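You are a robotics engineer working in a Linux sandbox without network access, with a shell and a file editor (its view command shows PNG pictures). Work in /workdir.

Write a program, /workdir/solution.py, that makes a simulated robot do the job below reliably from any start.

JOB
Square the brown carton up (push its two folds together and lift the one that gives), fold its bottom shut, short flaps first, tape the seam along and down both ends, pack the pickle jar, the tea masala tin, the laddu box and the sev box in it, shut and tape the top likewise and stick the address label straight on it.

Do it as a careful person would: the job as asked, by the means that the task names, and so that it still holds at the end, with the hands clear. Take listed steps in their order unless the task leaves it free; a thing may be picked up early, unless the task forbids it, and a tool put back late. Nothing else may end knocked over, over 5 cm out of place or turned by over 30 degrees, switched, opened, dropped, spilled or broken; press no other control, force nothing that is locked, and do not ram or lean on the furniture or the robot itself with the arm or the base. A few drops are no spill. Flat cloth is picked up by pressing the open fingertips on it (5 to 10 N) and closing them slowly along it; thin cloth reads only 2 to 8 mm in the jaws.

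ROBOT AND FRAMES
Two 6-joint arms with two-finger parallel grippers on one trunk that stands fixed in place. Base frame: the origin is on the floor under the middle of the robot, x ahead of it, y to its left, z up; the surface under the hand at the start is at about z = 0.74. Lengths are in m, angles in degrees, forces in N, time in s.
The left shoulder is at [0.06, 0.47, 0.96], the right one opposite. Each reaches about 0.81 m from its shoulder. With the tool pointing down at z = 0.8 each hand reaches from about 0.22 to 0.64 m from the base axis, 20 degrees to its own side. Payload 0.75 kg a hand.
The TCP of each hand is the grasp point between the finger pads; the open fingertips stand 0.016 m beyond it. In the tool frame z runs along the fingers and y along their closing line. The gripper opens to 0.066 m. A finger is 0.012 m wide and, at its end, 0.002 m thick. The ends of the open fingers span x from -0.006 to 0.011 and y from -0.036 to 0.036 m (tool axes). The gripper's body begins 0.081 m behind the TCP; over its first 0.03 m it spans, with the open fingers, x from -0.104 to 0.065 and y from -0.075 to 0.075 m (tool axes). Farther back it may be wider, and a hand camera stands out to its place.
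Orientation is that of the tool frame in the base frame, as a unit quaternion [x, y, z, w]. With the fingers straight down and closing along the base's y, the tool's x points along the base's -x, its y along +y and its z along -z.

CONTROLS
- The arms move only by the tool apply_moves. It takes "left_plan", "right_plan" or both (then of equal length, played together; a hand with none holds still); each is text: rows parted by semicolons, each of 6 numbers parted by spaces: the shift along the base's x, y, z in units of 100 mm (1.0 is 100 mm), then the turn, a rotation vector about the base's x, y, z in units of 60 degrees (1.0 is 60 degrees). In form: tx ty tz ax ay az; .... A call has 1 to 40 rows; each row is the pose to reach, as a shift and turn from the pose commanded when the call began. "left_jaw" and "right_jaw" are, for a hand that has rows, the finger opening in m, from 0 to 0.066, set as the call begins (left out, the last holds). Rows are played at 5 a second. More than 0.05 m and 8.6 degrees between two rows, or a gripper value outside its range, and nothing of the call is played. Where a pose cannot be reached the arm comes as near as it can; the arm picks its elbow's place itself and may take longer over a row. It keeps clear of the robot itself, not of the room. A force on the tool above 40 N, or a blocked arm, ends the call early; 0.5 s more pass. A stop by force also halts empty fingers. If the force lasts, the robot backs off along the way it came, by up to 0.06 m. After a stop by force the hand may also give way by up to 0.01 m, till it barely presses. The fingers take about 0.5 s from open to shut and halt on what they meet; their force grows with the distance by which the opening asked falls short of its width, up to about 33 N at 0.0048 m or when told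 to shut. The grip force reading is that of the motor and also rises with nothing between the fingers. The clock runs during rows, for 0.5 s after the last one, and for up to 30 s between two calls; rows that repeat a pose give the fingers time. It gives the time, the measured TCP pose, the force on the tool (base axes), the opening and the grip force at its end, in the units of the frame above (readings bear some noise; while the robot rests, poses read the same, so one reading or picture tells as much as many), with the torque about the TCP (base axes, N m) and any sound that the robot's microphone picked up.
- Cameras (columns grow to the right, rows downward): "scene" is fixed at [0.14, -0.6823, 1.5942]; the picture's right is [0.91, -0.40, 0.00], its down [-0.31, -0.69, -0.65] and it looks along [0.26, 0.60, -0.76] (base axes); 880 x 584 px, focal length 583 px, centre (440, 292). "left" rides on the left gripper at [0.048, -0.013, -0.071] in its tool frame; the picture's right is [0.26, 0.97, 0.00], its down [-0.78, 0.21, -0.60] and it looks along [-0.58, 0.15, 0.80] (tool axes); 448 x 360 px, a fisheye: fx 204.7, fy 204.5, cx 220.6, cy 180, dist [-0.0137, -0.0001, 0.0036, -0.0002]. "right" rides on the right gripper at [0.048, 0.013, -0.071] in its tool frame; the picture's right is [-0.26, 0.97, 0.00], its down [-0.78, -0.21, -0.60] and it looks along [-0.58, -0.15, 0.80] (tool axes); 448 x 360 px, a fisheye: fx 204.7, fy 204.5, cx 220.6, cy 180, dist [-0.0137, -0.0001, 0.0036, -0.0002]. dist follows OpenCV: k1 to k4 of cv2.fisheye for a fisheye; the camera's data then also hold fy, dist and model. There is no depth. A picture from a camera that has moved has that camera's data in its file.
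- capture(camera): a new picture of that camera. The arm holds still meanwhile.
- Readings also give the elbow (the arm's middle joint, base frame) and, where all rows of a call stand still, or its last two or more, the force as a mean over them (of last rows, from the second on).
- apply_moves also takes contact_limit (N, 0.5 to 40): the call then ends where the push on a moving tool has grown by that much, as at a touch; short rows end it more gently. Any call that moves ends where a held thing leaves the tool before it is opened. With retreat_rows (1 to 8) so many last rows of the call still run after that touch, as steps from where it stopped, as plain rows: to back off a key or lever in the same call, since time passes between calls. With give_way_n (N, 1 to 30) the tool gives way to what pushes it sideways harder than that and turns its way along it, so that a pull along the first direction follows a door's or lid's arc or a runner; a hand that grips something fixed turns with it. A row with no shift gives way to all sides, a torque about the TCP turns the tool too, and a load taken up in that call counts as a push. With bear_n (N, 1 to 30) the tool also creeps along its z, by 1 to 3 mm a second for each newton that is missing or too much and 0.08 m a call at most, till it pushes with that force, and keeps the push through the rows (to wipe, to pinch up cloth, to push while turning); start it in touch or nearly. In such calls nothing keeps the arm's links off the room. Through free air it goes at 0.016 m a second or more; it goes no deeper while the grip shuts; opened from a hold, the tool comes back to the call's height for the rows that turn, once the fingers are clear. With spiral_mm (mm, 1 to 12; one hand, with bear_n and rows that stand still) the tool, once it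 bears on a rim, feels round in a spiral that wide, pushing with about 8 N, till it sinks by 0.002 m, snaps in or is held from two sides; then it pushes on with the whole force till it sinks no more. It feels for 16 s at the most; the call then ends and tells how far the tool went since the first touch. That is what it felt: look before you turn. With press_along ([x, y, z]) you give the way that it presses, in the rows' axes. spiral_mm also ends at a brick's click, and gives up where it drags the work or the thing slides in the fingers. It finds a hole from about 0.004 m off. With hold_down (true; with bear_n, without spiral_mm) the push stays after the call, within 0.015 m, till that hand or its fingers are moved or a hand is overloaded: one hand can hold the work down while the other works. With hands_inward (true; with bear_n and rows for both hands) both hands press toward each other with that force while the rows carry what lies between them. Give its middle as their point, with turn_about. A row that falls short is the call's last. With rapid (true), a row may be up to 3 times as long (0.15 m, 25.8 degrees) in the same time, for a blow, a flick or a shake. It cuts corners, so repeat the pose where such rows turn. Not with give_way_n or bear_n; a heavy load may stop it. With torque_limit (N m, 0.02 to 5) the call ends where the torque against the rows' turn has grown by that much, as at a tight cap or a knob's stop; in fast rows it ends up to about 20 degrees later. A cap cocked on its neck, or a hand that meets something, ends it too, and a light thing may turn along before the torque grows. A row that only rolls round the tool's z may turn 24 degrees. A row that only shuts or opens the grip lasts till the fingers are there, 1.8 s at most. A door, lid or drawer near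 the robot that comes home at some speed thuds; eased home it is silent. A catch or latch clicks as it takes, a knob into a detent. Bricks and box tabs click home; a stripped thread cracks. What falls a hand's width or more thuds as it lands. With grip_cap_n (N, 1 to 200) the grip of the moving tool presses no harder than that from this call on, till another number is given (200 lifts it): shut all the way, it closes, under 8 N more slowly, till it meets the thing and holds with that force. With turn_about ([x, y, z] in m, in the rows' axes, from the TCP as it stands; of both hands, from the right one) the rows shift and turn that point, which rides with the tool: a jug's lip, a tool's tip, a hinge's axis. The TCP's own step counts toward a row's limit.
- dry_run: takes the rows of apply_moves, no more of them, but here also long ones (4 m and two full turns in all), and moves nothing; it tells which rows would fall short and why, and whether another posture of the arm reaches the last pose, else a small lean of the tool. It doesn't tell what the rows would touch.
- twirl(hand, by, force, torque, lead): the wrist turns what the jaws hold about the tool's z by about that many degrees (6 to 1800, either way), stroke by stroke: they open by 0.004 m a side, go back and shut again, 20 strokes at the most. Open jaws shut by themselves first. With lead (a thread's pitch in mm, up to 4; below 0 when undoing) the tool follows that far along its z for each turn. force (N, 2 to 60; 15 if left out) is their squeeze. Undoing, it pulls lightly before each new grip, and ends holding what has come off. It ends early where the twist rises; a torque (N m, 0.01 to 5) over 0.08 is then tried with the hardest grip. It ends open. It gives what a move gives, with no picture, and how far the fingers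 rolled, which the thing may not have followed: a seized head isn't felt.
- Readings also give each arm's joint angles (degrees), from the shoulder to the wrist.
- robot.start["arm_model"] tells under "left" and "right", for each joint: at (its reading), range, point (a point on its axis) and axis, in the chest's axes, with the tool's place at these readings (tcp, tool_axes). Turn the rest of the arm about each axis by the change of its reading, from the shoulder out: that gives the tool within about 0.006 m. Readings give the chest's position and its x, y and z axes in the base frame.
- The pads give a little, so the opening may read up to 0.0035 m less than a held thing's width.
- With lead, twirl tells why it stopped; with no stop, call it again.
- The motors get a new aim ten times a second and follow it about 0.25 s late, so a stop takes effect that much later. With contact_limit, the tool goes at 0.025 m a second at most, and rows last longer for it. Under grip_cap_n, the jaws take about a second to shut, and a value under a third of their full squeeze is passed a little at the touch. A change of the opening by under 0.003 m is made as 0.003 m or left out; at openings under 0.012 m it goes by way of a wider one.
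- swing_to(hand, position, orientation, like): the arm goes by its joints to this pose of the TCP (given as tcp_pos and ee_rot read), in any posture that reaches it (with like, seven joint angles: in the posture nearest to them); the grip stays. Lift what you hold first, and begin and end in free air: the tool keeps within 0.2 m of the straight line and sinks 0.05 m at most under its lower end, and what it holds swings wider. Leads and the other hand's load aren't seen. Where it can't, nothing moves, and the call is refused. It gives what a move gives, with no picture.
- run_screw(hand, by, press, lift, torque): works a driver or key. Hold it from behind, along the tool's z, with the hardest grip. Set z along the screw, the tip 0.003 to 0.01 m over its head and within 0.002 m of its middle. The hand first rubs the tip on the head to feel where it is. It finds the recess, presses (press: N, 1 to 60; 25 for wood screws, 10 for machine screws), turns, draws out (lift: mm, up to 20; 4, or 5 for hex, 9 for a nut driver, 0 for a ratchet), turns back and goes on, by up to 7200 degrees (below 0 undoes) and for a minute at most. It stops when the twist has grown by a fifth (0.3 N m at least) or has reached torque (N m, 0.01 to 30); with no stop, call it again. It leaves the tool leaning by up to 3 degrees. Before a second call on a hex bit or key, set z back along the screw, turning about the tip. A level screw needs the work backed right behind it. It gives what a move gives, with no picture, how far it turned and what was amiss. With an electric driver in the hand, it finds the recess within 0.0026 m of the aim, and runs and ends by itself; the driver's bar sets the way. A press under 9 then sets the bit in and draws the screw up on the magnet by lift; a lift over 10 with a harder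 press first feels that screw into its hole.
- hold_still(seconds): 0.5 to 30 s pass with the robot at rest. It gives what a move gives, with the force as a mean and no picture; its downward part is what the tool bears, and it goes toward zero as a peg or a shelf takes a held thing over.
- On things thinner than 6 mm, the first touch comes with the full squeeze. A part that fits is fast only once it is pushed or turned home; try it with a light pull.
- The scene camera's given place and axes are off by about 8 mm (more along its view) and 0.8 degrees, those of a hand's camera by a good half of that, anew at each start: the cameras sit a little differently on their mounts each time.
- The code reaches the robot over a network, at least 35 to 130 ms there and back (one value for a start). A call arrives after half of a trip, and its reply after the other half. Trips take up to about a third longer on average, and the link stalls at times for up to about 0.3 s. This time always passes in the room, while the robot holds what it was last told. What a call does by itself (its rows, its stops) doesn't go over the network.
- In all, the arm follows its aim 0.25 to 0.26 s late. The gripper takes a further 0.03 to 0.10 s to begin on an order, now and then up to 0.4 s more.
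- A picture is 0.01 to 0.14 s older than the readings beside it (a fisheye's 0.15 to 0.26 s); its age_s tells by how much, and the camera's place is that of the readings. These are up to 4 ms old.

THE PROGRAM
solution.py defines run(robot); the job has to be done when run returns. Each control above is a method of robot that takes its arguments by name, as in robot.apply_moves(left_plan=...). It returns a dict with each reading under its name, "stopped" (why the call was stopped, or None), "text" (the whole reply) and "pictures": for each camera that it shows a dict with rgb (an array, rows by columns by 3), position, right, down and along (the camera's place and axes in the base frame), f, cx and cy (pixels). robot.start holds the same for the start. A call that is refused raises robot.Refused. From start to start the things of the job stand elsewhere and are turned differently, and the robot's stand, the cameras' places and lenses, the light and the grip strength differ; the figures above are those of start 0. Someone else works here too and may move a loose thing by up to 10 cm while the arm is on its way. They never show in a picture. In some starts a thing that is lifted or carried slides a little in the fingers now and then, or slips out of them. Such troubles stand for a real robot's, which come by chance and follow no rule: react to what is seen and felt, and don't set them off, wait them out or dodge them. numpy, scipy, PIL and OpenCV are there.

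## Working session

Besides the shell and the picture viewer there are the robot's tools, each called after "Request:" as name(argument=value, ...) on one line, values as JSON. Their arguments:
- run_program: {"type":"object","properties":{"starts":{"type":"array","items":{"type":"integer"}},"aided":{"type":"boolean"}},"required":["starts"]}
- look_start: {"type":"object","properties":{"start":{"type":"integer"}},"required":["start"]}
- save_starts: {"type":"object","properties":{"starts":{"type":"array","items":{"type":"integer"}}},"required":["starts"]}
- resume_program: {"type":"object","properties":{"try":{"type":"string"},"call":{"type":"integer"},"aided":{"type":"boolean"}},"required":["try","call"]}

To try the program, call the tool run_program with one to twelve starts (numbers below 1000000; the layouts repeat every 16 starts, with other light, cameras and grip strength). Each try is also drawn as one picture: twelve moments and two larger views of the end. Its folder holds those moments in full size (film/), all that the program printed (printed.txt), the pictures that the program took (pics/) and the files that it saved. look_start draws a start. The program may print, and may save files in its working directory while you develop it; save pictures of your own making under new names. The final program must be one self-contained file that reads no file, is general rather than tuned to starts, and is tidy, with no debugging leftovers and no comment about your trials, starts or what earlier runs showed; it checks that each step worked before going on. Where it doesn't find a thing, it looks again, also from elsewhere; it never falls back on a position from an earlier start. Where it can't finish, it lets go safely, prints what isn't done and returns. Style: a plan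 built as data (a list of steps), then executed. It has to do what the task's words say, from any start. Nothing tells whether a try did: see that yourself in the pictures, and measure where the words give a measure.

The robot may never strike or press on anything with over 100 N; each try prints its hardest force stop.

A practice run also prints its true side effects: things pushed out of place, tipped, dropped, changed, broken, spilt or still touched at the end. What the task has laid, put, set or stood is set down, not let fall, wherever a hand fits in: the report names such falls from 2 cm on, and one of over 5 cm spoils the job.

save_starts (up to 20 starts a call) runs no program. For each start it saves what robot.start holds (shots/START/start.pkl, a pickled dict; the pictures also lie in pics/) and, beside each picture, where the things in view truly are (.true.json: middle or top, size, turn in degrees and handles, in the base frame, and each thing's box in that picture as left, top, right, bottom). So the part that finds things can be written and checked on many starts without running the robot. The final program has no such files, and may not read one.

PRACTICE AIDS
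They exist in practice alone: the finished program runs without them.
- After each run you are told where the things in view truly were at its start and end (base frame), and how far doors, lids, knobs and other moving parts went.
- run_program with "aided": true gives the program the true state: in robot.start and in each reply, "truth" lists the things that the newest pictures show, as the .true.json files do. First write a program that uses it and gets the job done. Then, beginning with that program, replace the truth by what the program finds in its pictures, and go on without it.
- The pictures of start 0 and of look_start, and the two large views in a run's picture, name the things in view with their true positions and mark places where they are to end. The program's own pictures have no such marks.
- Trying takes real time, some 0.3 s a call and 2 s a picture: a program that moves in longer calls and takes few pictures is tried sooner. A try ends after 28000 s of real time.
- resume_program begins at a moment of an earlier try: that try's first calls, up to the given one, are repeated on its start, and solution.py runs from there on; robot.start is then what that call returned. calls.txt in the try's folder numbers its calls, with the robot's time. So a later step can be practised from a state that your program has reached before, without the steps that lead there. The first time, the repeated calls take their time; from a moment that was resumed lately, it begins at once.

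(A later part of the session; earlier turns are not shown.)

```bash
cd /workdir; cat src/h_job.py src/j_carry.py src/z_plan.py
```

```text
# ---------------------------------------------------------------- what is known, and looking

class Job(Rig):
    """The rig together with what is known of the things round it."""

    def __init__(self, robot):
        super().__init__(robot)
        self.mounts = {hand: self.read(hand).inv() @ View(robot.start["pictures"][hand]).pose for hand in HANDS}
        self.carton = self.edge = None
        self.views = []
        self.guesses = []
        self.places = {}
        self.homes = {}
        self.held = {}
        self.attempt = 0
        self.fold_offset = 0.0

    def note_carton(self, carton):
        self.carton = carton
        self.solids.update({name: [solid] for name, solid in zip(PANELS, carton.solids())})

    def note_thing(self, name, pose):
        self.places[name] = pose
        self.solids[name] = parts_at(name, pose)

    def note_held(self, hand, name, grip, balls):
        """Takes note of a thing in a hand: the tool's pose in the thing's frame, and balls that cover the thing."""
        self.held[hand] = (name, grip)
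        self.load[hand] = np.c_[grip.inv() @ balls[:, :3], balls[:, 3]]
        if name != LABEL:
            self.solids.pop(name, None)

    def note_let_go(self, hand):
        self.held.pop(hand, None)
        self.load[hand] = np.zeros((0, 4))

    def holds(self, name):
        return self.held.get(THINGS[name].hand, [None])[0] == name

    def open_jaws(self, *hands):
        return {hand: 0.066 for hand in hands if hand not in self.held}

    def carton_room(self, carton):
        """The least gap between the carton, were it so, and the things round it or the edge of the table."""
        points = carton.points()
        gaps = [solid.distance(points).min() for name, solids in self.solids.items()
                if name not in PANELS + ("table",) for solid in solids]
        feet = points[points[:, 2] < TABLE + 0.008]
        return min(gaps + list((feet - self.edge.p) @ self.edge.R[:, 0] + 0.04))

    def vantage(self, hand, target, azimuth, dip, distance, beside=None):
        """A tool pose from which the hand's camera sees a target, looking about that way and that far down."""
        def legs(hand, swing, rise, roll, further):
            R = turn(Z, azimuth + swing) @ turn(Y, dip + rise) @ turn(X, roll)
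            camera = tool(target - (distance + further) * R[:, 0], R[:, 0], -R[:, 2]) @ Pose(R=turn(X, -22))
            return [Leg([camera @ self.mounts[hand].inv()], 0.066)]
        options = product((0, -20, 20), (0, -12, 12), range(-150, 151, 30), (0, 0.05))
        option = self.choose(hand, options, legs, lambda swing, rise, roll, further: 1e-4 * (abs(swing) + abs(rise)) + 0.05 * further, beside)
        return legs(hand, *option)[0].poses[0]

    def peek(self, hand, target, azimuth, dip, distance):
        self.travel(**{hand: self.vantage(hand, target, azimuth, dip, distance)}, jaws=self.open_jaws(hand), rest=2)
        return self.view(hand)

    def look(self, *guesses):
        """Looks at the carton with both hands, if need be from several sides, and takes note of how it is."""
        guesses = guesses or tuple(dict.fromkeys([self.carton, *self.guesses]))
        self.guesses += guesses
        self.note_carton(guesses[0])
        target, views = self.carton.pose.p + 0.02 * Z, []
        for swing, dip, distance in ((0, 52, 0.28), (20, 65, 0.3), (-20, 42, 0.33)):
            poses, beside = {}, np.array([[(0, 0, 0, 0)]])
            for hand in HANDS:
                azimuth = heading(target - shoulder(hand)) - SIDE[hand] * swing
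                poses[hand] = self.vantage(hand, target, azimuth, dip, distance, beside)
                beside = self.sweep(hand, Leg([poses[hand]], 0.066))
            self.travel(**poses, jaws=self.open_jaws(*HANDS), rest=2)
            views += [self.view(hand) for hand in HANDS]
            carton, quality = track_carton(views, guesses)
            if quality < 0.38:
                carton, quality = track_carton(views, [roam(views, guess) for guess in guesses])
            if quality >= 0.38:
                self.note_carton(carton)
                self.views, self.guesses = views, [carton]
                return carton
        raise Failure("the carton can't be made out")

    def scan(self, hand):
        """Pictures that between them show a hand's side of the table."""
        targets = [vec(*ZONES[hand][0], TABLE + 0.04) + shift * X for shift in (-0.06, 0.09)]
        return [self.peek(hand, target, heading(target - shoulder(hand)), 75, 0.3) for target in targets]

    def find(self, name):
        """Looks for a thing close up where it was, else on its whole side of the table, and takes note of it."""
        hand = THINGS[name].hand
        for dip in (75, 60, 85):
            near = self.places[name]
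            target = near @ THINGS[name].parts[-1].pose.p
            pose, quality = find_thing([self.peek(hand, target, heading(target - shoulder(hand)), dip, 0.2)], name, near)
            if quality < 0.5:
                pose, quality = find_thing(self.scan(hand), name)
            if quality > 0.42:
                self.note_thing(name, pose)
                if pose.gap(near)[0] < 0.04:
                    return pose
        raise Failure(f"the {name} can't be found")

    def confirm(self, name):
        """Makes sure, from where the hand is, that a thing still rests where it did. Returns its pose."""
        known = self.places[name]
        pose, quality = find_thing([self.view(THINGS[name].hand)], name, known, 0)
        if quality < 0.42 or pose.gap(known)[0] > 0.02:
            raise Failure(f"the {name} isn't where it was")
        self.note_thing(name, pose)
        return pose

    def confirm_carton(self, *hands):
        """Makes sure, from where the hands are, that the carton is still where it was."""
        carton, quality = track_carton([self.view(hand) for hand in hands], [self.carton], rigid=True)
        if quality > 0.35 and carton.pose.gap(self.carton.pose)[0] < 0.015:
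            self.note_carton(carton)
        elif self.attempt < 2 or quality > 0.55:
            raise Failure("the carton isn't where it was")

    def park(self, *hands):
        away = [hand for hand in hands if self.goal(hand).gap(parked(hand))[0] > 0.03]
        if away:
            self.travel(**{hand: parked(hand) for hand in away})


def attitudes(out, leans, sways=range(-45, 46, 15), rolls=range(0, 360, 45)):
    """Options for a hand that points down: the way out, its lean toward that and across it, and its roll."""
    return list(product([heading(out)], leans, sways, rolls))


def attitude(azimuth, lean, sway, roll):
    return turn(Z, azimuth) @ turn(X, -sway) @ turn(Y, lean) @ turn(Z, roll) @ turn(Y, 180)


def tips_at(point, R):
    """The tool's pose with the middle of its fingertips at a point."""
    return Pose(point, R).ahead(-0.016)


def calibrate(job):
    """Looks at the flat carton from many sides with both hands, and so learns its place and the arms' errors."""
    rough, score = max((search_flat(job.view(camera)) for camera in ("scene", "right")), key=lambda find: find[1])
    sightings, views = [], []
    for hand in HANDS[::-1]:
        job.park(other(hand))
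        for pose in survey_poses(hand, rough.p, job.mounts[hand]):
            if sum(sighting["hand"] == hand for sighting in sightings) < 7:
                job.move(**{hand: pose}, speed=0.2, spin=40, by_joints=True, rest=2)
                views.append((hand, job.view(hand)))
                sightings += filter(None, [sight_flat(views[-1][1], hand)])
    if min(sum(sighting["hand"] == hand for sighting in sightings) for hand in HANDS) < 4:
        raise Failure("the flat carton can't be made out")
    errors, flat, misfits = solve_errors(sightings, sightings[-1]["rough"])
    LOG('calibrated', flat.p, heading(flat.R[:, 0]), misfits.round(1), [errors[h].values for h in HANDS])
    if (misfits > 8).sum() > 2:
        raise Failure("the pictures of the flat carton don't agree")
    job.errors = errors
    for hand, view in views:
        view.pose = errors[hand].true_camera(view.read, view.joints)
    job.edge = find_table_edge([view for _, view in views])
    if job.edge is None:
        raise Failure("the edge of the table can't be made out")
    job.note_carton(Carton(*flat.p[:2], heading(flat.R[:, 0]), 2.0, roll=90.0))


def survey(job):
    """Finds the goods, the tape gun and the label."""
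    for hand in HANDS:
        views = job.scan(hand)
        for name in (name for name, thing in THINGS.items() if thing.hand == hand):
            pose, quality = find_thing(views, name)
            job.note_thing(name, pose)
            if quality < 0.5:
                job.find(name)
    middle = np.mean([job.places[name].p for name in GOODS], axis=0)
    job.solids["tray"] = [block((0, 0, 0.006), (0.215, 0.215, 0.012)).placed(flat_pose(*middle[:2], heading(job.places[LADDU].R[:, 0])))]


# ---------------------------------------------------------------- carrying and turning the carton

def pinch(carton, wall, slant, flip, along, depth=0.016, away=0.0):
    """The tool's pose with its pads on a flap, the hand slanting along the hinge. An away of 1 draws it off the flap."""
    return carton.flap(wall) @ tool(vec(along, 0, FLAP - depth), turn(Y, slant) @ -Z, Y * flip).ahead(-away * (0.024 + 1.3 * depth))


def lifted(start, end, lift):
    return [start.toward(end, share).but(lift=lift * min(1, 8 * share, 8 * (1 - share))) for share in np.linspace(0, 1, 17)]


def free_spot(job, carton, xs, ys):
    """The carton at that one of the places where it has room, the first of each being the handiest."""
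    return max((carton.but(x=x, y=y) for x, y in product(xs, ys)),
               key=lambda c: min(job.carton_room(c), 0.02) - 0.2 * np.hypot(c.x - xs[0], c.y - ys[0]))


def lying_spot(job, carton):
    return free_spot(job, carton.but(yaw=-90.0), (0.435, 0.45), (0.0, 0.02, -0.02, 0.04, -0.04))


def carrying(job, end):
    """The room that the hands have to carry the carton by its short flaps, their grips and the carton's way."""
    start = job.carton
    way = [start.toward(start.but(left=0.0, right=0.0), share) for share in (0, 0.33, 0.67)]
    way += lifted(start.but(left=0.0, right=0.0), end.but(left=0.0, right=0.0), 0.015)

    def legs(hand, *option):
        poses = [pinch(carton, hand, *option) for carton in way[:1] + way[3::2]]
        return [Leg([pinch(start, hand, *option, 1), poses[0]], 0.03, [hand + " flap"]), Leg(poses, 0.0, ignore=PANELS)]
    options = product(range(-60, 61, 10), (1, -1), (-0.03, -0.015, 0, 0.015, 0.03), (0.016, 0.007)[:1 + bool(start.roll)])
    return *job.best_pair(options, legs, lambda slant, flip, along, depth: 0.1 * abs(along) + 0.3 * (0.016 - depth)), way


def carry(job, end):
    """Takes the carton by its two short flaps and sets it down elsewhere."""
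    start = job.carton
    room, grips, way = carrying(job, end)
    if room < CRAMPED:
        raise Failure("the hands have no room to carry the carton")

    def hands(carton, away=0.0):
        return {hand: pinch(carton, hand, *grips[hand], away) for hand in HANDS}
    job.travel(**hands(start, 1), jaws=dict.fromkeys(HANDS, 0.034), rest=2)
    job.confirm_carton(*HANDS)
    job.move(**hands(start, 0.8), speed=0.06, rest=1)
    job.move(**hands(start), speed=0.05, rest=1)
    job.move(jaws=dict.fromkeys(HANDS, 0.0), rest=4, free=False)
    if min(map(job.width, HANDS)) < 0.0012:
        raise Failure("a short flap was missed")
    job.guesses.append(way[-1])
    job.move(**{hand: [hands(carton)[hand] for carton in way] for hand in HANDS}, speed=0.08, spin=25, rest=1, free=False)
    job.note_carton(way[-1])
    job.move(jaws=dict.fromkeys(HANDS, 0.03), rest=3)
    job.back_off(*HANDS)
    carton = job.look(way[-1], start)
    if carton.roll != end.roll or carton.pose.gap(way[-1].pose)[0] > 0.025 or abs(carton.yaw - end.yaw) > 10:
        raise Failure("the carton isn't where it was to be set")


def stand_up(job):
    """Stands the carton, working end up, clear of the goods and yet with all of it in the left arm's reach."""
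    y = np.clip(min(job.places[name].p[1] for name in GOODS) - 0.225, -0.03, 0.01)
    x = min(0.375, 0.39 + 1.7 * y)
    end = free_spot(job, job.carton.but(roll=0.0, yaw=-90.0), (x, x - 0.015, x + 0.015), (y, y - 0.02, y + 0.02))
    if job.carton.roll and carrying(job, end)[0] < 0.003:
        carry(job, lying_spot(job, job.carton))
    carry(job, end)


def hug(carton, hand, splay, slant, flip, gap):
    """The tool's pose with open jaws astride a near upright edge, the edge of one pad on the end wall."""
    near = -X * SIDE[hand]
    c, s = cos_sin(splay)
    along = -(Y * s + near * c) * cos_sin(slant)[0] - Z * cos_sin(slant)[1]
    pose = tool(near * 0.041 + Y * (BOARD / 2 + gap) + Z * 0.008, along, (near * s - Y * c) * flip)
    return carton.panel(hand) @ pose @ Pose((0.006 * np.sign(pose.R[1, 0]), 0.033 * flip, -0.016))


def hugging(job):
    """The room that the hands have to take the carton between them and lay it down, their grips and the carton's way."""
    start = job.carton
    way = lifted(start, lying_spot(job, start.but(roll=-90.0)), 0.008)

    def legs(hand, *option):
        return [Leg([hug(start, hand, *option, 0.008).ahead(-0.04), hug(start, hand, *option, 0)], 0.066, PANELS),
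                Leg([hug(carton, hand, *option, -0.016) for carton in way[::2]], 0.066, ignore=PANELS)]
    return *job.best_pair(product((45, 50, 55), range(20, 51, 5), (1, -1)), legs,
                          lambda splay, slant, flip: 1e-4 * (abs(splay - 55) + abs(slant - 35))), way


def shove(job, distance):
    """Pushes the standing carton toward its far side with the open right hand."""
    carton, wall = job.carton, job.carton.panel("near")

    def legs(hand, *form):
        way = [tips_at(wall @ vec(0, out, -0.035), attitude(*form)) for out in (0.025, 0.007 - distance)]
        return [Leg(way[:1], 0.066), Leg(way, 0.066, ignore=PANELS)]
    way = legs("right", *job.choose("right", attitudes(wall.R[:, 1], (25, 35, 45), [0], (0, 180)), legs))[1].poses
    job.travel(right=way[0], jaws={"right": 0.066}, rest=1)
    job.move(right=way[1], speed=0.05, rest=1)
    job.move(right=way[0])
    x, y, _ = carton.pose @ (distance * Y)
    job.look(carton.but(x=x, y=y))


def tip_over(job):
    """Takes the carton between both hands and lays it down, its taped end away from the robot."""
    if job.carton.roll:
        return
    room, grips, way = hugging(job)
    if room < 0.004:
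        shove(job, 0.05)
        room, grips, way = hugging(job)
    if room < CRAMPED:
        raise Failure("the hands have no room to tip the carton over")
    start, end = way[0], way[-1]
    job.guesses += [end.flipped(), end.but(roll=0.0)]

    def hands(carton, gap, back=0.0):
        return {hand: hug(carton, hand, *grips[hand], gap).ahead(-back) for hand in HANDS}
    job.travel(**hands(start, 0.008, 0.04), jaws=dict.fromkeys(HANDS, 0.066), rest=2)
    job.confirm_carton(*HANDS)
    job.move(**hands(start, 0.008), speed=0.05, rest=1)
    job.move(**hands(start, -0.016), speed=0.03, rest=2, free=False)
    job.move(**{hand: [hands(carton, -0.016)[hand] for carton in way] for hand in HANDS}, speed=0.07, spin=25, rest=1, free=False)
    job.move(**hands(end, 0.008), speed=0.05)
    job.note_carton(end.flipped())
    job.back_off(*HANDS)
    if job.look(end.flipped(), start.toward(end.but(roll=0.0), 0.3)).roll == 0:
        raise Failure("the carton did not tip over")


# ---------------------------------------------------------------- the plan

def close_end(end):
    return [(f"bring the carton to the tape gun for its {end}", bring_to_tape),
            (f"fold the {end}'s short flaps", fold_short_flaps),
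            (f"fold the {end}'s long flaps", fold_long_flaps),
            (f"tape the {end}", tape_seam)]


PLAN = [("find the flat carton", calibrate),
        ("find the other things", survey),
        ("square the carton up", square_up),
        ("stand it bottom up", stand_up),
        *close_end("bottom"),
        ("tip the carton over", tip_over),
        ("stand it on its bottom", stand_up),
        ("spread the short flaps", spread_flaps, "left", "right"),
        ("spread the long flaps", spread_flaps, "far", "near"),
        *[(f"pack the {name}", pack, name) for name in GOODS],
        ("see that all is packed", check_packing),
        ("raise the long flaps", raise_flaps, "far", "near"),
        ("raise the short flaps", raise_flaps, "left", "right"),
        *close_end("top"),
        ("stick the label on", stick_label),
        ("press the label down", smooth_label),
        ("take the hands away", Job.park, *HANDS)]


def withdraw(job):
    """Lets go of the carton, puts back what the hands hold and takes them clear of everything."""
    job.wait(1.5)
    for hand in HANDS:
        job.sync(hand)
    for hand, (name, _) in list(job.held.items()):
        if name != LABEL and job.width(hand) < 0.012:
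            job.note_let_go(hand)
            job.note_thing(name, job.places[name])
    empty = [hand for hand in HANDS if hand not in job.held]
    if empty:
        job.move(jaws={hand: job.width(hand) + 0.012 for hand in empty}, rest=3, grip_cap_n=200)
    job.back_off(*HANDS)
    if "left" in job.held:
        put_back(job)
    job.park("left")
    if job.holds(GUN):
        put_gun_back(job)
    job.park("right")


def carry_out(job, step, *arguments):
    """Does a step, starting afresh if it fails. Returns what stood in the way in the end, if anything."""
    for job.attempt in range(5):
        try:
            if job.attempt:
                withdraw(job)
                if job.carton:
                    job.look()
            step(job, *arguments)
            return None
        except Exception as failure:
            LOG(*troubled(job, failure))
            trouble = failure
    return trouble


def give_up(job, trouble, index):
    for _ in range(3):
        with suppress(Exception):
            withdraw(job)
            break
    print(f"Stopped, as {trouble}. Not done:", "; ".join(words for words, *_ in PLAN[index:]))


def run(robot):
    job = Job(robot)
    for index, (_, *step) in enumerate(PLAN):
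        trouble = carry_out(job, *step)
        if trouble:
            return give_up(job, trouble, index)
    print("The carton is packed, taped and labelled.")
```

```bash
cd /workdir; cat src/k_flaps.py src/l_tape.py
```

```text
# ---------------------------------------------------------------- folding the flaps

# Where a fingertip goes: the flap's angle, the distance from its hinge and the height over the middle of its board.
RAISE = ((0, 0.055, 0.006), (8, 0.055, 0.006))
FOLD_SHORT = RAISE + ((35, 0.055, 0.006), (60, 0.048, 0.006), (90, 0.035, 0.006), (110, 0.034, 0.004), (126, 0.034, 0.001))
FOLD_OVER_GOODS = FOLD_SHORT[:5] + ((95, 0.034, 0.004), (100, 0.034, 0.001))
FOLD_LONG = RAISE + ((40, 0.055, 0.006), (65, 0.05, 0.006), (90, 0.04, 0.004), (90, 0.04, 0.001))
SPREAD = ((0, 0.052, -0.006), (-30, 0.05, -0.006), (-60, 0.048, -0.006), (-90, 0.045, -0.006))


def stroke(carton, wall, stops, along, *form):
    """A hand's way through stops, from just behind the flap as it stands."""
    angle = getattr(carton, wall)
    if stops == SPREAD:
        stops = ((max(angle, 0) + 14, 0.088, -0.006), (max(angle, 0) + 12, 0.06, -0.006)) + stops
    else:
        c, s = cos_sin(min(angle, 0))
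        stops = ((0, FLAP * c + 0.02, 0.024 - FLAP * s), (0, 0.05 * c, 0.024 - FLAP * s)) + stops
    R = attitude(*form)
    return [tips_at(carton.flap(wall, angle) @ vec(along, height, radius), R).ahead(0.004) for angle, radius, height in stops]


def push_flaps(job, walls, stops, leans, seconds, back, right_jaws=0.0):
    """Both hands push opposite flaps through their stops, hold them there and go back through some of the stops.

    Open jaws keep both fingertips on their flap, so that the carton can't turn away."""
    carton = job.carton
    walls, stops, jaws = (dict(zip(HANDS, pair)) for pair in (walls, stops, (0.0, right_jaws)))

    def legs(hand, *form):
        way = stroke(carton, walls[hand], stops[hand], 0.0, *form)
        return [Leg(way[:1], jaws[hand]), Leg(way, jaws[hand], PANELS, [wall + " flap" for wall in walls.values()])]
    forms = job.choose_pair({hand: attitudes(carton.panel(walls[hand]).R[:, 1], leans, *([0], (0, 180)) if jaws[hand] else ())
                             for hand in HANDS}, legs)
    ways = {hand: legs(hand, *forms[hand])[1].poses for hand in HANDS}
    job.travel(**{hand: ways[hand][0] for hand in HANDS}, jaws=jaws, rest=2)
    job.confirm_carton(*HANDS)
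    job.move(**{hand: ways[hand][1:] for hand in HANDS}, speed=0.06, free=False)
    job.wait(seconds)
    job.move(**{hand: [way[i] for i in back] + [way[back[-1]].ahead(-0.05)] for hand, way in ways.items()}, speed=0.1)
    return job.look(carton.but(**{walls[hand]: 0.58 * stops[hand][-1][0] for hand in HANDS}), carton)


def fold_short_flaps(job):
    left = FOLD_OVER_GOODS if job.carton.under else FOLD_SHORT
    carton = push_flaps(job, ("left", "right"), (left, FOLD_SHORT), (-5, 5, 15, 25), 6, (6, 5))
    if min(carton.left, carton.right) < 48:
        raise Failure("the short flaps don't stay folded")


def spread_flaps(job, *walls):
    carton = push_flaps(job, walls, (SPREAD, SPREAD), (-10, 0, 10, 20, 30), 2, (4, 3), 0.066)
    if max(getattr(carton, wall) for wall in walls) > -30:
        raise Failure("the flaps don't stay spread")


def raise_flaps(job, *walls):
    carton = push_flaps(job, walls, (RAISE, RAISE), (-15, -5, 5, 15, 25), 2, (2,))
    if min(getattr(carton, wall) for wall in walls) < -28:
        raise Failure("the flaps don't stay up")


def wedge(carton, tilt, sway, flip, across):
    """The way of the open right hand that holds both short flaps down, one by a tip and one by a flank."""
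    R = turn(X, sway) @ turn(Y, tilt)
    return [carton.top @ tool(vec(x, across, z) + R @ vec(0.034, 0, 0.016), R @ -Z, R @ X * flip)
            for x, z in ((-0.062, 0.085), (-0.062, 0.04), (-0.049, -0.007))]


def push_long_flap(job, hand, wall, alongs):
    """Pushes a long flap shut and keeps the finger on it. Returns the way back."""
    def legs(hand, *option):
        return [Leg(stroke(job.carton, wall, FOLD_LONG, *option), 0.0, PANELS, [wall + " flap"])]
    options = [(along, *form) for along in alongs for form in attitudes(job.carton.panel(wall).R[:, 1], (5, 15, 25, 35))]
    way = legs(hand, *job.choose(hand, options, legs, lambda along, *form: 0.1 * abs(along)))[0].poses
    job.travel(**{hand: way[0]}, jaws={hand: 0.0}, rest=1)
    job.move(**{hand: way[1:]}, speed=0.06, rest=1, free=False)
    job.note_carton(job.carton.but(**{wall: 90.0}))
    return way[6:2:-1] + [way[3].ahead(-0.03)]


def fold_long_flaps(job):
    """With the short flaps held down, the far flap is brought over them; then both long flaps are creased shut."""
    if min(job.carton.left, job.carton.right) < 48:
        fold_short_flaps(job)
    carton = job.carton
    arc = [carton.toward(carton.but(far=50.0), share) for share in np.linspace(0, 1, 5)]

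    def legs(hand, *option):
        if hand == "right":
            return [Leg(wedge(carton, *option), 0.066, ignore=("left flap", "right flap"))]
        return [Leg([pinch(step, "far", *option, away=away)], width, ignore=FLAPS[1:])
                for step, away, width in ((arc[0], 1, 0.03), (arc[0], 0, 0.03), (arc[-1], 0, 0.004))]
    job.solids["far flap"] = [step.solids()[PANELS.index("far flap")] for step in arc]
    options = job.choose_pair({"left": product(range(-60, 61, 15), (1, -1), (-0.08, -0.06)),
                               "right": product((24, 28), range(-30, 31, 5), (1, -1), (-0.03, -0.02, -0.01, 0))}, legs)
    job.note_carton(carton)
    grips = [pinch(step, "far", *options["left"]) for step in arc]
    holding = wedge(carton, *options["right"])
    job.travel(left=grips[0].ahead(-0.045), right=holding[0], jaws={"left": 0.03, "right": 0.066}, rest=2)
    job.confirm_carton(*HANDS)
    job.move(left=grips[0], speed=0.05, rest=1)
    job.move(jaws={"left": 0.0}, rest=4, free=False)
    if job.width("left") < 0.0012:
        raise Failure("the far flap was missed")
    job.move(right=holding[1:], speed=0.06, rest=1, free=False)
    job.move(left=grips[1:], spin=20, rest=1, free=False)
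    job.move(right=holding[1::-1], speed=0.08)
    job.note_carton(arc[-1].but(left=88.0, right=88.0))
    right = push_long_flap(job, "right", "near", (0.02, 0.0, -0.02, -0.04))
    job.move(left=grips[2], jaws={"left": 0.03}, rest=1)
    job.move(left=grips[2].ahead(-0.085))
    job.note_carton(job.carton.but(far=27.0))
    left = push_long_flap(job, "left", "far", (0.0, -0.02, -0.04, -0.06))
    job.wait(6)
    job.move(left=left, right=right, speed=0.08)
    carton = job.look(carton.but(near=51.0, far=51.0, left=80.0, right=80.0))
    if min(carton.near, carton.far) < 40:
        raise Failure("the long flaps don't stay folded")


# ---------------------------------------------------------------- taping

# The gun's frame lies on its roller's axis, x toward its nose. In the hand its nose sinks till its tail finds a rest.
GUN_GRIP = tool(vec(-0.19, 0.034, -0.004), turn(Y, -48) @ -Z, -Y)
SUNK_GRIP = GUN_GRIP.turned(Y, -5).shifted(-0.003 * Z)
GUN_ROLL = vec(-0.11, 0.06, 0)
GUN_BALLS = np.array([(0, 0, z, 0.014) for z in (-0.014, 0.014)] + [(-0.037, 0.005, z, 0.022) for z in (-0.008, 0.008)]
                     + [(-0.11 + 0.028 * c, 0.06 + 0.028 * s, 0, 0.031) for c, s in map(cos_sin, range(0, 360, 60))]
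                     + [(x, 0.005, -0.015, 0.018) for x in (-0.07, -0.1, -0.13, -0.16)]
                     + [(x, 0.034, 0, 0.017) for x in (-0.18, -0.215, -0.25, -0.284)])

# Where the roller is sent, along the seam and above the hinges, and the gun's lean. What lies inside the carton gives the push.
TO_FIRST_END = ((0.14, -0.042, -12),)
UP_FIRST_END = ((0.12, -0.042, -12), (0.078, -0.042, -12), (0.078, -0.049, -12), (0.078, 0.0, -12), (0.122, -0.008, -10))
ONTO_SEAM = ((0.125, 0.024, -3), (0.092, 0.024, 3), (0.09, -0.008, 4), (0.04, -0.008, 6))
ALONG_SEAM = ((0.0, -0.008, 8), (-0.05, -0.009, 10), (-0.1, -0.009, 12))
ROUND_LAST_EDGE = ((-0.1, 0.026, 20), (-0.12, 0.026, 45), (-0.138, 0.018, 60), (-0.135, -0.011, 65), (-0.106, -0.011, 65),
                   (-0.096, 0.005, 65), (-0.135, -0.002, 65))
DOWN_LAST_END = ((-0.135, -0.02, 65), (-0.096, -0.02, 65), (-0.096, -0.042, 65))
CUT = ((-0.098, -0.045, 52), (-0.098, -0.048, 42), (-0.1, -0.05, 34), (-0.15, -0.05, 42))


def gun_way(carton, stops, grip):
    poses = []
    for x, z, lean in stops:
        nose = turn(Y, -lean) @ -Z
        poses.append(carton.top @ Pose((x, 0, z), np.column_stack([nose, np.cross(-Y, nose), -Y])) @ grip)
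    return poses


def pressing(carton, x, y, heights, *form):
    """A hand's way down onto a point of the carton's top."""
    return [tips_at(carton.top @ vec(x, y, z), attitude(*form)) for z in heights]


def drawn_gun(job, place):
    """The room that the hand has at the gun's handle, and the place to which its jaws turn the gun for that."""
    def legs(hand, yaw):
        return [Leg([place.turned(Z, yaw, place @ GUN_ROLL) @ GUN_GRIP], 0.062, ignore=(GUN, "table"))]
    room, (yaw,) = job.ranked("right", [(yaw,) for yaw in range(-10, 11, 5)], legs, lambda yaw: 5e-4 * abs(yaw))[0]
    return room, place.turned(Z, yaw, place @ GUN_ROLL)


def bring_to_tape(job):
    """Carries the carton to where the gun can be led over its whole seam and down both ends."""
    start = job.carton
    stops = TO_FIRST_END + ONTO_SEAM[::3] + ALONG_SEAM[2:] + ROUND_LAST_EDGE[1:3] + DOWN_LAST_END[::2] + CUT[2:]

    def worth(carton):
        room = min(job.carton_room(carton), AMPLE)
        if room > 0:
            job.note_carton(carton)
            job.note_let_go("right")
            room = min(room, drawn_gun(job, job.places[GUN])[0] + 0.003)
            job.load["right"] = np.c_[SUNK_GRIP.inv() @ GUN_BALLS[:, :3], GUN_BALLS[:, 3]]
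            room = min(room, job.room("right", [Leg(gun_way(carton, stops, SUNK_GRIP), 0.022, ignore=PANELS + (GUN,))]))
        return min(room, 0.015) - 0.05 * np.hypot(carton.x - 0.375, carton.y + 0.06)
    end = max((start.but(x=x, y=y, yaw=yaw, left=0.0, right=0.0) for x, y, yaw in product(
        np.arange(0.33, 0.43, 0.015), np.arange(-0.11, 0.04, 0.02), range(-50, -19, 6))), key=worth)
    LOG('  station', np.round(end[:3], 3), round(worth(end), 4))
    job.note_let_go("right")
    job.note_carton(start)
    carry(job, end)


def take_gun(job):
    found = job.find(GUN)
    room, place = drawn_gun(job, found)
    LOG('  draw', round(room, 4), round(place.gap(found)[1]))
    if room < CRAMPED:
        raise Failure("the hand has no room at the gun")
    job.travel(right=(place @ GUN_GRIP).shifted(0.07 * Z), jaws={"right": 0.062}, rest=2)
    place = job.confirm(GUN) @ found.inv() @ place
    grip = place @ GUN_GRIP
    job.move(right=grip.shifted(0.03 * Z), rest=1)
    job.move(right=grip, speed=0.05, rest=1)
    job.move(jaws={"right": 0.0}, rest=5, free=False)
    if not 0.017 < job.width("right") < 0.027:
        raise Failure("the gun's handle was missed")
    job.homes.setdefault(GUN, place)
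    job.note_held("right", GUN, SUNK_GRIP, GUN_BALLS)
    job.move(right=grip.shifted(0.07 * Z), speed=0.06, rest=2)


def gun_in_hand(job):
    """The tool's pose in the frame of the gun that it holds, as its camera shows it."""
    expected = job.pose("right") @ job.held["right"][1].inv()
    pose, quality = find_held(job.view("right"), GUN, expected, GUN_GRIP.p, vec(0.008, 0.002, 0.006, 0.02, 0.06, 0.01))
    if job.width("right") < 0.015:
        raise Failure("the gun has slipped out of the hand")
    if quality > 0.4:
        job.note_held("right", GUN, pose.inv() @ job.pose("right"), GUN_BALLS)
    LOG('  grip', (GUN_GRIP.to(job.held["right"][1]) * np.repeat([1000, 57.3], 3)).round(1), round(quality, 2), job.width("right"))
    return job.held["right"][1]


def put_gun_back(job):
    """Lays the gun where it was found, and takes it up again if it comes to lie elsewhere."""
    home = job.homes[GUN]
    for _ in range(3):
        if not job.holds(GUN):
            take_gun(job)
        job.travel(right=(home @ GUN_GRIP).shifted(0.06 * Z), speed=0.15, spin=30, rest=2)
        grip = home @ Pose((gun_in_hand(job).p[0], *GUN_GRIP.p[1:]), GUN_GRIP.R)
        job.move(right=grip.shifted(0.03 * Z), speed=0.05, rest=1)
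        with suppress(Slipped):
            job.move(right=grip, speed=0.025, rest=1, free=False)
        job.move(jaws={"right": 0.055}, rest=3)
        job.note_let_go("right")
        job.move(right=grip.shifted(0.08 * Z), rest=2)
        place, quality = find_thing([job.view("right")], GUN, home)
        job.note_thing(GUN, place if quality > 0.4 else job.find(GUN))
        place = job.places[GUN]
        if np.linalg.norm(place @ GUN_ROLL - home @ GUN_ROLL) < 0.02 and place.gap(home)[1] < 10:
            return job.homes.pop(GUN)
    raise Failure("the gun won't lie where it did")


def tape_seam(job):
    """Lays one strip up one end, along the seam and down the other end, while the left hand holds the carton."""
    carton = job.carton
    shut = carton.shut()

    def lead(stops, free=False):
        job.move(right=gun_way(carton, stops, job.held["right"][1]), speed=0.05, spin=20, rest=1, free=free)

    def sweep(stops):
        return job.sweep("right", Leg(gun_way(carton, stops, job.held["right"][1]), 0.022))
    take_gun(job)
    job.travel(right=gun_way(carton, TO_FIRST_END, gun_in_hand(job))[0], speed=0.15, spin=30, rest=2)
    gun_in_hand(job)

    def hold(hand, x, *form):
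        return [Leg(pressing(carton, x, 0, (0.075, 0.03, 0.0), *form), 0.066, PANELS, FLAPS)]
    forms = attitudes(-carton.top.R[:, 0], (20, 30, 40, 50), [0], (0, 180))
    x, *form = job.choose("left", [(x, *form) for x in (-0.01, -0.03) for form in forms], hold,
                          beside=sweep(UP_FIRST_END[-2:] + ONTO_SEAM))
    holding = pressing(carton, x, 0, (0.075, 0.03, -0.012), *form)
    job.travel(left=holding[0], jaws={"left": 0.066}, rest=1)
    job.move(left=holding[1:], speed=0.05, rest=1, free=False)
    job.note_carton(shut)
    lead(TO_FIRST_END, free=True)
    lead(UP_FIRST_END)
    lead(ONTO_SEAM)

    def anchor(hand, x, *form):
        down = pressing(carton, x, 0.052, [0.006], *form)[0]
        return [Leg([down.ahead(-0.05), down], 0.04, PANELS)]
    forms = product(carton.yaw + np.arange(60, 121, 15), (25, 35, 45, 55), [0], (0, 180))
    x, *form = job.choose("left", [(x, *form) for form in forms for x in (-0.04, 0.0, 0.04)], anchor,
                          beside=sweep(ONTO_SEAM[-1:] + ALONG_SEAM + ROUND_LAST_EDGE[1::2] + CUT[2:3]))
    anchoring = anchor("left", x, *form)[0].poses
    job.move(left=holding[1], speed=0.06)
    job.travel(left=anchoring[0], jaws={"left": 0.04}, speed=0.15)
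    job.move(left=[anchoring[1].shifted(0.006 * Z), anchoring[1].shifted(-0.016 * Z)], speed=0.05, rest=1, free=False)
    for stops in (ALONG_SEAM, ROUND_LAST_EDGE, DOWN_LAST_END, CUT):
        lead(stops)
    job.move(left=anchoring[::-1], speed=0.06)
    job.park("left")
    job.back_off("right")
    put_gun_back(job)
    job.look(shut)
    bare = bare_spots(job)
    if len(bare) > min(job.attempt, 2) or any(abs(spot) < 0.15 for spot in bare):
        job.note_carton(carton.but(x=job.carton.x, y=job.carton.y, yaw=job.carton.yaw))
        raise Failure("the tape has gaps")


def tape_contrast(view, carton, spot):
    """How clearly a picture shows tape at a distance from the seam's middle; NaN if it doesn't show the spot."""
    down = max(abs(spot) - LENGTH / 2 - BOARD, 0)
    middle = carton.top @ vec(spot - np.sign(spot) * down, 0, BOARD / 2 - down)
    along, across, up = carton.top.R.T
    along, normal = (up, np.sign(spot) * along) if down else (along, up)
    offsets = np.array([(-0.038, -0.032), (-0.016, -0.01), (0.01, 0.016), (0.032, 0.038)])
    pixels = view.project(middle + offsets[..., None, None] * across + np.outer((-0.003, 0, 0.003), along))
    if unit(view.pose.p - middle) @ normal < 0.3 or not view.shows(pixels).all():
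        return np.nan
    red, _, blue = (sample(view.rgb[..., i].astype(float), pixels).mean((1, 2)) for i in range(3))
    if blue[[0, 3]].max() > 215:
        return np.nan
    changes = [min(values[1] - values[0], values[2] - values[3]) for values in (np.log(red / (blue + 1)), np.log(blue + 1))]
    return max(changes)


def bare_spots(job):
    """The places along the seam and down the ends where pictures show card and none shows tape."""
    carton = job.carton
    views = job.views + [job.peek(hand, carton.top @ vec(end * 0.109, 0, -0.02), carton.yaw + swing, 38, 0.2)
                         for hand, end, swing in (("left", -1, -15), ("right", 1, 140))]
    half = np.r_[np.arange(0.009, 0.1, 0.018), 0.121, 0.139, 0.158]
    contrasts = {spot: np.fmax.reduce([tape_contrast(view, carton, spot) for view in views]) for spot in np.r_[-half[::-1], half]}
    LOG('  tape', np.round(list(contrasts.values()), 2))
    return [spot for spot, contrast in contrasts.items() if contrast < 0.06]
```

```bash
cd /workdir; cat src/m_pack.py; sed -n 20,32p src/c_rig.py
```

```text
# ---------------------------------------------------------------- packing

# Where each of the goods stands in the carton, the level of the floor there, and how it leans to keep a finger off the wall.
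BERTHS = {JAR: (-0.059, 0.034, -0.042, 0), TIN: (-0.058, -0.033, -0.042, 0),
          LADDU: (0.069, 0.0, -0.042, -12), SEV: (0.009, 0.0, -0.046, 0)}


def berth(carton, name, about_face=0):
    x, y, floor, lean = BERTHS[name]
    half = THINGS[name].parts[0].half
    return carton.pose @ Pose((x, y, floor + half[2] + half[0] * abs(cos_sin(lean)[1])), turn(Y, lean) @ turn(Z, about_face))


def is_packed(job, name):
    return (np.abs(job.carton.pose.inv() @ job.places[name].p)[:2] < (LENGTH / 2, WIDTH / 2)).all()


def set_down(job, place):
    """Lowers what the left hand holds to a place, lets go of it and draws the hand out upward."""
    name, grip = job.held["left"]
    job.move(left=(place @ grip).shifted(0.02 * Z), speed=0.06)
    if job.pose("left").p[2] > (place @ grip).p[2] + 0.03:
        raise Failure(f"something is in the way of the {name}")
    job.note_thing(name, place)
    job.move(left=(place @ grip).shifted(-0.001 * Z), speed=0.04, rest=1, free=False)
    job.move(jaws={"left": 2 * THINGS[name].parts[0].half[0] + 0.007}, rest=3, grip_cap_n=200)
    job.note_let_go("left")
    clear = (place @ grip).ahead(-0.03)
    job.move(left=[clear, clear.shifted(0.11 * Z)], speed=0.08, rest=2)


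def put_back(job):
    name, grip = job.held["left"]
    job.travel(left=(job.places[name] @ grip).shifted(0.09 * Z), speed=0.2, rest=2)
    set_down(job, job.places[name])


def pack(job, name):
    """Takes one of the goods by its top and sets it down in the carton."""
    body = THINGS[name].parts[0]
    job.park("right")
    place = job.find(name)
    if is_packed(job, name):
        return

    def grip_at(pitch):
        return tool(vec(0, 0, body.half[2] - 0.014), turn(X, pitch) @ -Z, X).ahead(-0.016)

    def legs(hand, yaw, pitch, about_face):
        taken, packed = place @ Pose(R=turn(Z, yaw)) @ grip_at(pitch), berth(job.carton, name, about_face) @ grip_at(pitch)
        return [Leg([taken.shifted(0.08 * Z), taken], 0.066, ignore=(name,)),
                Leg([packed.shifted(0.13 * Z), packed], 2 * body.half[0] + 0.007, WALLS + GOODS)]
    options = product(range(0, 360, 15) if body.rounding else (0, 180), range(-30, 31, 10), (0, 180))
    yaw, pitch, about_face = job.choose("left", options, legs, lambda yaw, pitch, about_face: 2e-4 * abs(pitch))
    grip = grip_at(pitch)
    taken = legs("left", yaw, pitch, about_face)[0].poses[-1]
    job.travel(left=taken.shifted(0.06 * Z), jaws={"left": 0.066}, rest=2)
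    seen = job.confirm(name)
    taken = taken.shifted(seen.p - place.p) if body.rounding else seen @ place.inv() @ taken
    job.move(left=taken.shifted(0.025 * Z), speed=0.06, rest=1)
    job.move(left=taken, speed=0.05, rest=1)
    job.move(jaws={"left": 0.0}, rest=6, free=False, grip_cap_n=20)
    if job.width("left") < 0.03:
        raise Failure(f"the {name} was missed")
    job.places[name] = taken @ grip.inv()
    job.note_held("left", name, grip, np.array([(0, y, 0, 0.036) for y in ((0,) if body.rounding else (-0.02, 0.02))]))
    job.move(left=taken.shifted(0.09 * Z), speed=0.08)
    job.travel(left=(berth(job.carton, name, about_face) @ grip).shifted(0.12 * Z), speed=0.2, rest=2)
    job.confirm_carton("left")
    packed = berth(job.carton, name, about_face)
    job.move(left=(packed @ grip).shifted(0.1 * Z), speed=0.05, rest=1)
    set_down(job, packed)
    job.confirm_carton("left")


def check_packing(job):
    """Looks into the carton, and packs what isn't in it after all."""
    for _ in range(3):
        job.look()
        views = [job.peek("left", job.carton.pose.p, heading(job.carton.pose.p - shoulder("left")), 80, 0.25)]
        fits = {name: find_thing(views, name, berth(job.carton, name)) for name in GOODS}
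        missing = [name for name, (_, quality) in fits.items() if quality < 0.4]
        if not missing:
            return [job.solids.pop(name, None) for name in GOODS]
        for name in missing:
            pack(job, name)
    raise Failure("not all the goods are in the carton")


# ---------------------------------------------------------------- the label

LABEL_BALLS = np.array([(*(turn(Y, 43) @ vec(x, y, 0) - 0.057 * X), 0.02) for x in (0.04, 0.095) for y in (-0.02, 0.02)])


def label_grip(swing, dip, camera_up):
    """The tool's pose in the label's frame, with its pads on the end that stands out from the feeder."""
    R = turn(Y, dip)
    return tool(vec(-0.048, 0, 0), R @ turn(Z, swing) @ X, R @ Z * (swing if camera_up else -swing)).ahead(-0.016)


def label_spots(carton):
    """The places where the label lies straight on the carton's top."""
    return [carton.top @ Pose((0, across, BOARD / 2), turn(Z, about_face)) for across in (-0.02, 0.02) for about_face in (0, 180)]


def laying(spot, grip):
    """The way of the hand that lays the hanging label down, free end first, without dragging it."""
    return [spot @ grip.shifted(vec(0.1 - np.sqrt(0.01 - height ** 2), 0, height)) for height in (0.07, 0.06, 0.05, 0.04, 0.03, 0.024)]


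def take_label(job):
    """Pulls the label off its feeder, with a grip from which it can be laid on the carton."""
    place = job.find(LABEL)

    def legs(hand, spot, *form):
        grip = label_grip(*form)
        return [Leg([place @ grip.shifted(-0.035 * X), place @ grip], 0.03, [LABEL]), Leg(laying(spot, grip)[::5], 0.008, PANELS)]

    def cost(spot, swing, dip, camera_up):
        return 1e-4 * (abs(abs(swing) - 65) + abs(dip - 30)) + 0.008 * (not camera_up)
    options = product(label_spots(job.carton), [*range(-90, -39, 5), *range(40, 91, 5)], (25, 30, 38), (True, False))
    _, swing, dip, camera_up = job.choose("right", options, legs, cost)
    grip = label_grip(swing, dip, camera_up)
    job.travel(right=place @ grip.shifted(vec(-0.035, 0, 0.015)), jaws={"right": 0.066}, rest=2)
    place = job.confirm(LABEL) if camera_up else place
    job.move(right=[place @ grip.shifted(-back * X) for back in (0.035, 0.017)], jaws={"right": 0.03}, speed=0.04, rest=1)
    job.move(right=place @ grip, speed=0.04, rest=1)
    job.move(jaws={"right": 0.0}, rest=4, free=False)
    job.note_held("right", LABEL, grip, LABEL_BALLS)
    job.move(right=[place @ grip.shifted(by) for by in (vec(-0.043, 0, 0.026), vec(-0.033, 0, 0.075), vec(-0.033, 0, 0.135))], speed=0.05)


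def lay_label(job):
    """Lays the label on the carton; the left hand pins it there while the right one lets go."""
    grip = job.held["right"][1]
    spot, = job.choose("right", [[spot] for spot in label_spots(job.carton)],
                       lambda hand, spot: [Leg(laying(spot, grip)[::5], 0.008, PANELS)])
    way = laying(spot, grip)

    def pinning(heights, *form):
        return [tips_at(spot @ vec(0.04, 0, z), attitude(*form)) for z in heights]
    forms = attitudes(job.carton.top.R[:, 1], (10, 25, 40), (-40, -20, 0, 20, 40), range(0, 360, 30))
    pin = pinning((0.04, 0.008, -0.004), *job.choose("left", forms, lambda hand, *form: [Leg(pinning((0.04, 0.004), *form), 0.0, PANELS)],
                                                    beside=job.sweep("right", Leg(way[-1:], 0.008))))
    job.travel(right=way[0].shifted(0.03 * Z), rest=2)
    job.note_let_go("right")
    job.move(right=way, speed=0.04, rest=1)
    job.travel(left=pin[0], jaws={"left": 0.0}, rest=1)
    job.move(left=pin[1], speed=0.05, rest=1)
    job.move(left=pin[2], speed=0.03, rest=2, free=False)
    loose = way[-1].shifted(0.003 * Z)
    job.move(right=loose, jaws={"right": 0.008}, rest=4, free=False)
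    job.move(right=loose.shifted(-0.05 * spot.R[:, 0]), speed=0.03, free=False)
    job.move(right=job.goal("right").ahead(-0.05).shifted(0.04 * Z), jaws={"right": 0.05})
    job.move(left=pin[1::-1])


def label_on_carton(job):
    """Where the last look shows the label on the carton's top, or None."""
    def pose(values):
        return job.carton.top @ flat_pose(*values, BOARD / 2)

    def build(values):
        return [THINGS[LABEL].parts[-1].placed(pose(values))]
    rough = max((climb(lambda values: overlap(job.views, build(values)), (0, across, 0), (0.01, 0.01, 8)) for across in (-0.02, 0.02)),
                key=lambda result: result[1])[0]
    values, quality = fit_edges(job.views, build, rough, vec(0.005, 0.005, 4))
    LOG('  label', values, round(quality, 2))
    return pose(values) if quality > 0.35 and (np.abs(values[:2]) < (0.07, 0.05)).all() else None


def stick_label(job):
    if job.holds(LABEL) or label_on_carton(job) is None:
        job.park("left")
        if not job.holds(LABEL):
            take_label(job)
        lay_label(job)
        job.look()
    if label_on_carton(job) is None:
        raise Failure("the label isn't on the carton")


def smooth_label(job):
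    """Presses the label on from end to end, with a fingertip near each of its long edges."""
    spot = label_on_carton(job) or label_spots(job.carton)[0]

    def dabs(heights, *form):
        return [tips_at(spot @ vec(x, 0, z), attitude(*form)) for x in np.linspace(0.048, -0.048, 5) for z in heights]
    job.park("right")
    form = job.choose("left", attitudes(spot.R[:, 0], range(-40, 41, 10), [0], (0, 180)),
                      lambda hand, *form: [Leg(dabs([0.003], *form), 0.054, PANELS)], lambda azimuth, lean, *_: 1e-4 * abs(lean))
    way = dabs((0.012, -0.008, 0.012), *form)
    job.travel(left=way[0].shifted(0.02 * Z), jaws={"left": 0.054})
    job.move(left=way + [way[-1].shifted(0.03 * Z)], speed=0.04)
    job.look()
    spot = label_on_carton(job)
    if spot is None or abs(wrap(heading(spot.R[:, 0]) - job.carton.yaw, 180)) > 8:
        raise Failure("the label doesn't lie straight on the carton")
    def __init__(self, robot):
        self.robot = robot
        self.state = robot.start
        self.errors = {hand: ArmErrors(hand) for hand in HANDS}
        self.aim, self.wish, self.lead = {}, {}, {hand: np.zeros(6) for hand in HANDS}
        self.load = {hand: np.zeros((0, 4)) for hand in HANDS}
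        self.solids = {"table": [block((0.7, 0, TABLE - 0.1), (1.04, 2.0, 0.2))],
                       "trunk": [block((-0.1, 0, 0.63), (0.55, 1.4, 0.41))],
                       "leaflet": [block((0.1, 0, 0.15), (0.2, 0.5, 0.34)).placed(Pose((0.61, 0, TABLE), turn(Y, 30)))]}
        for hand in HANDS:
            self.sync(hand)

    def read(self, hand):
```

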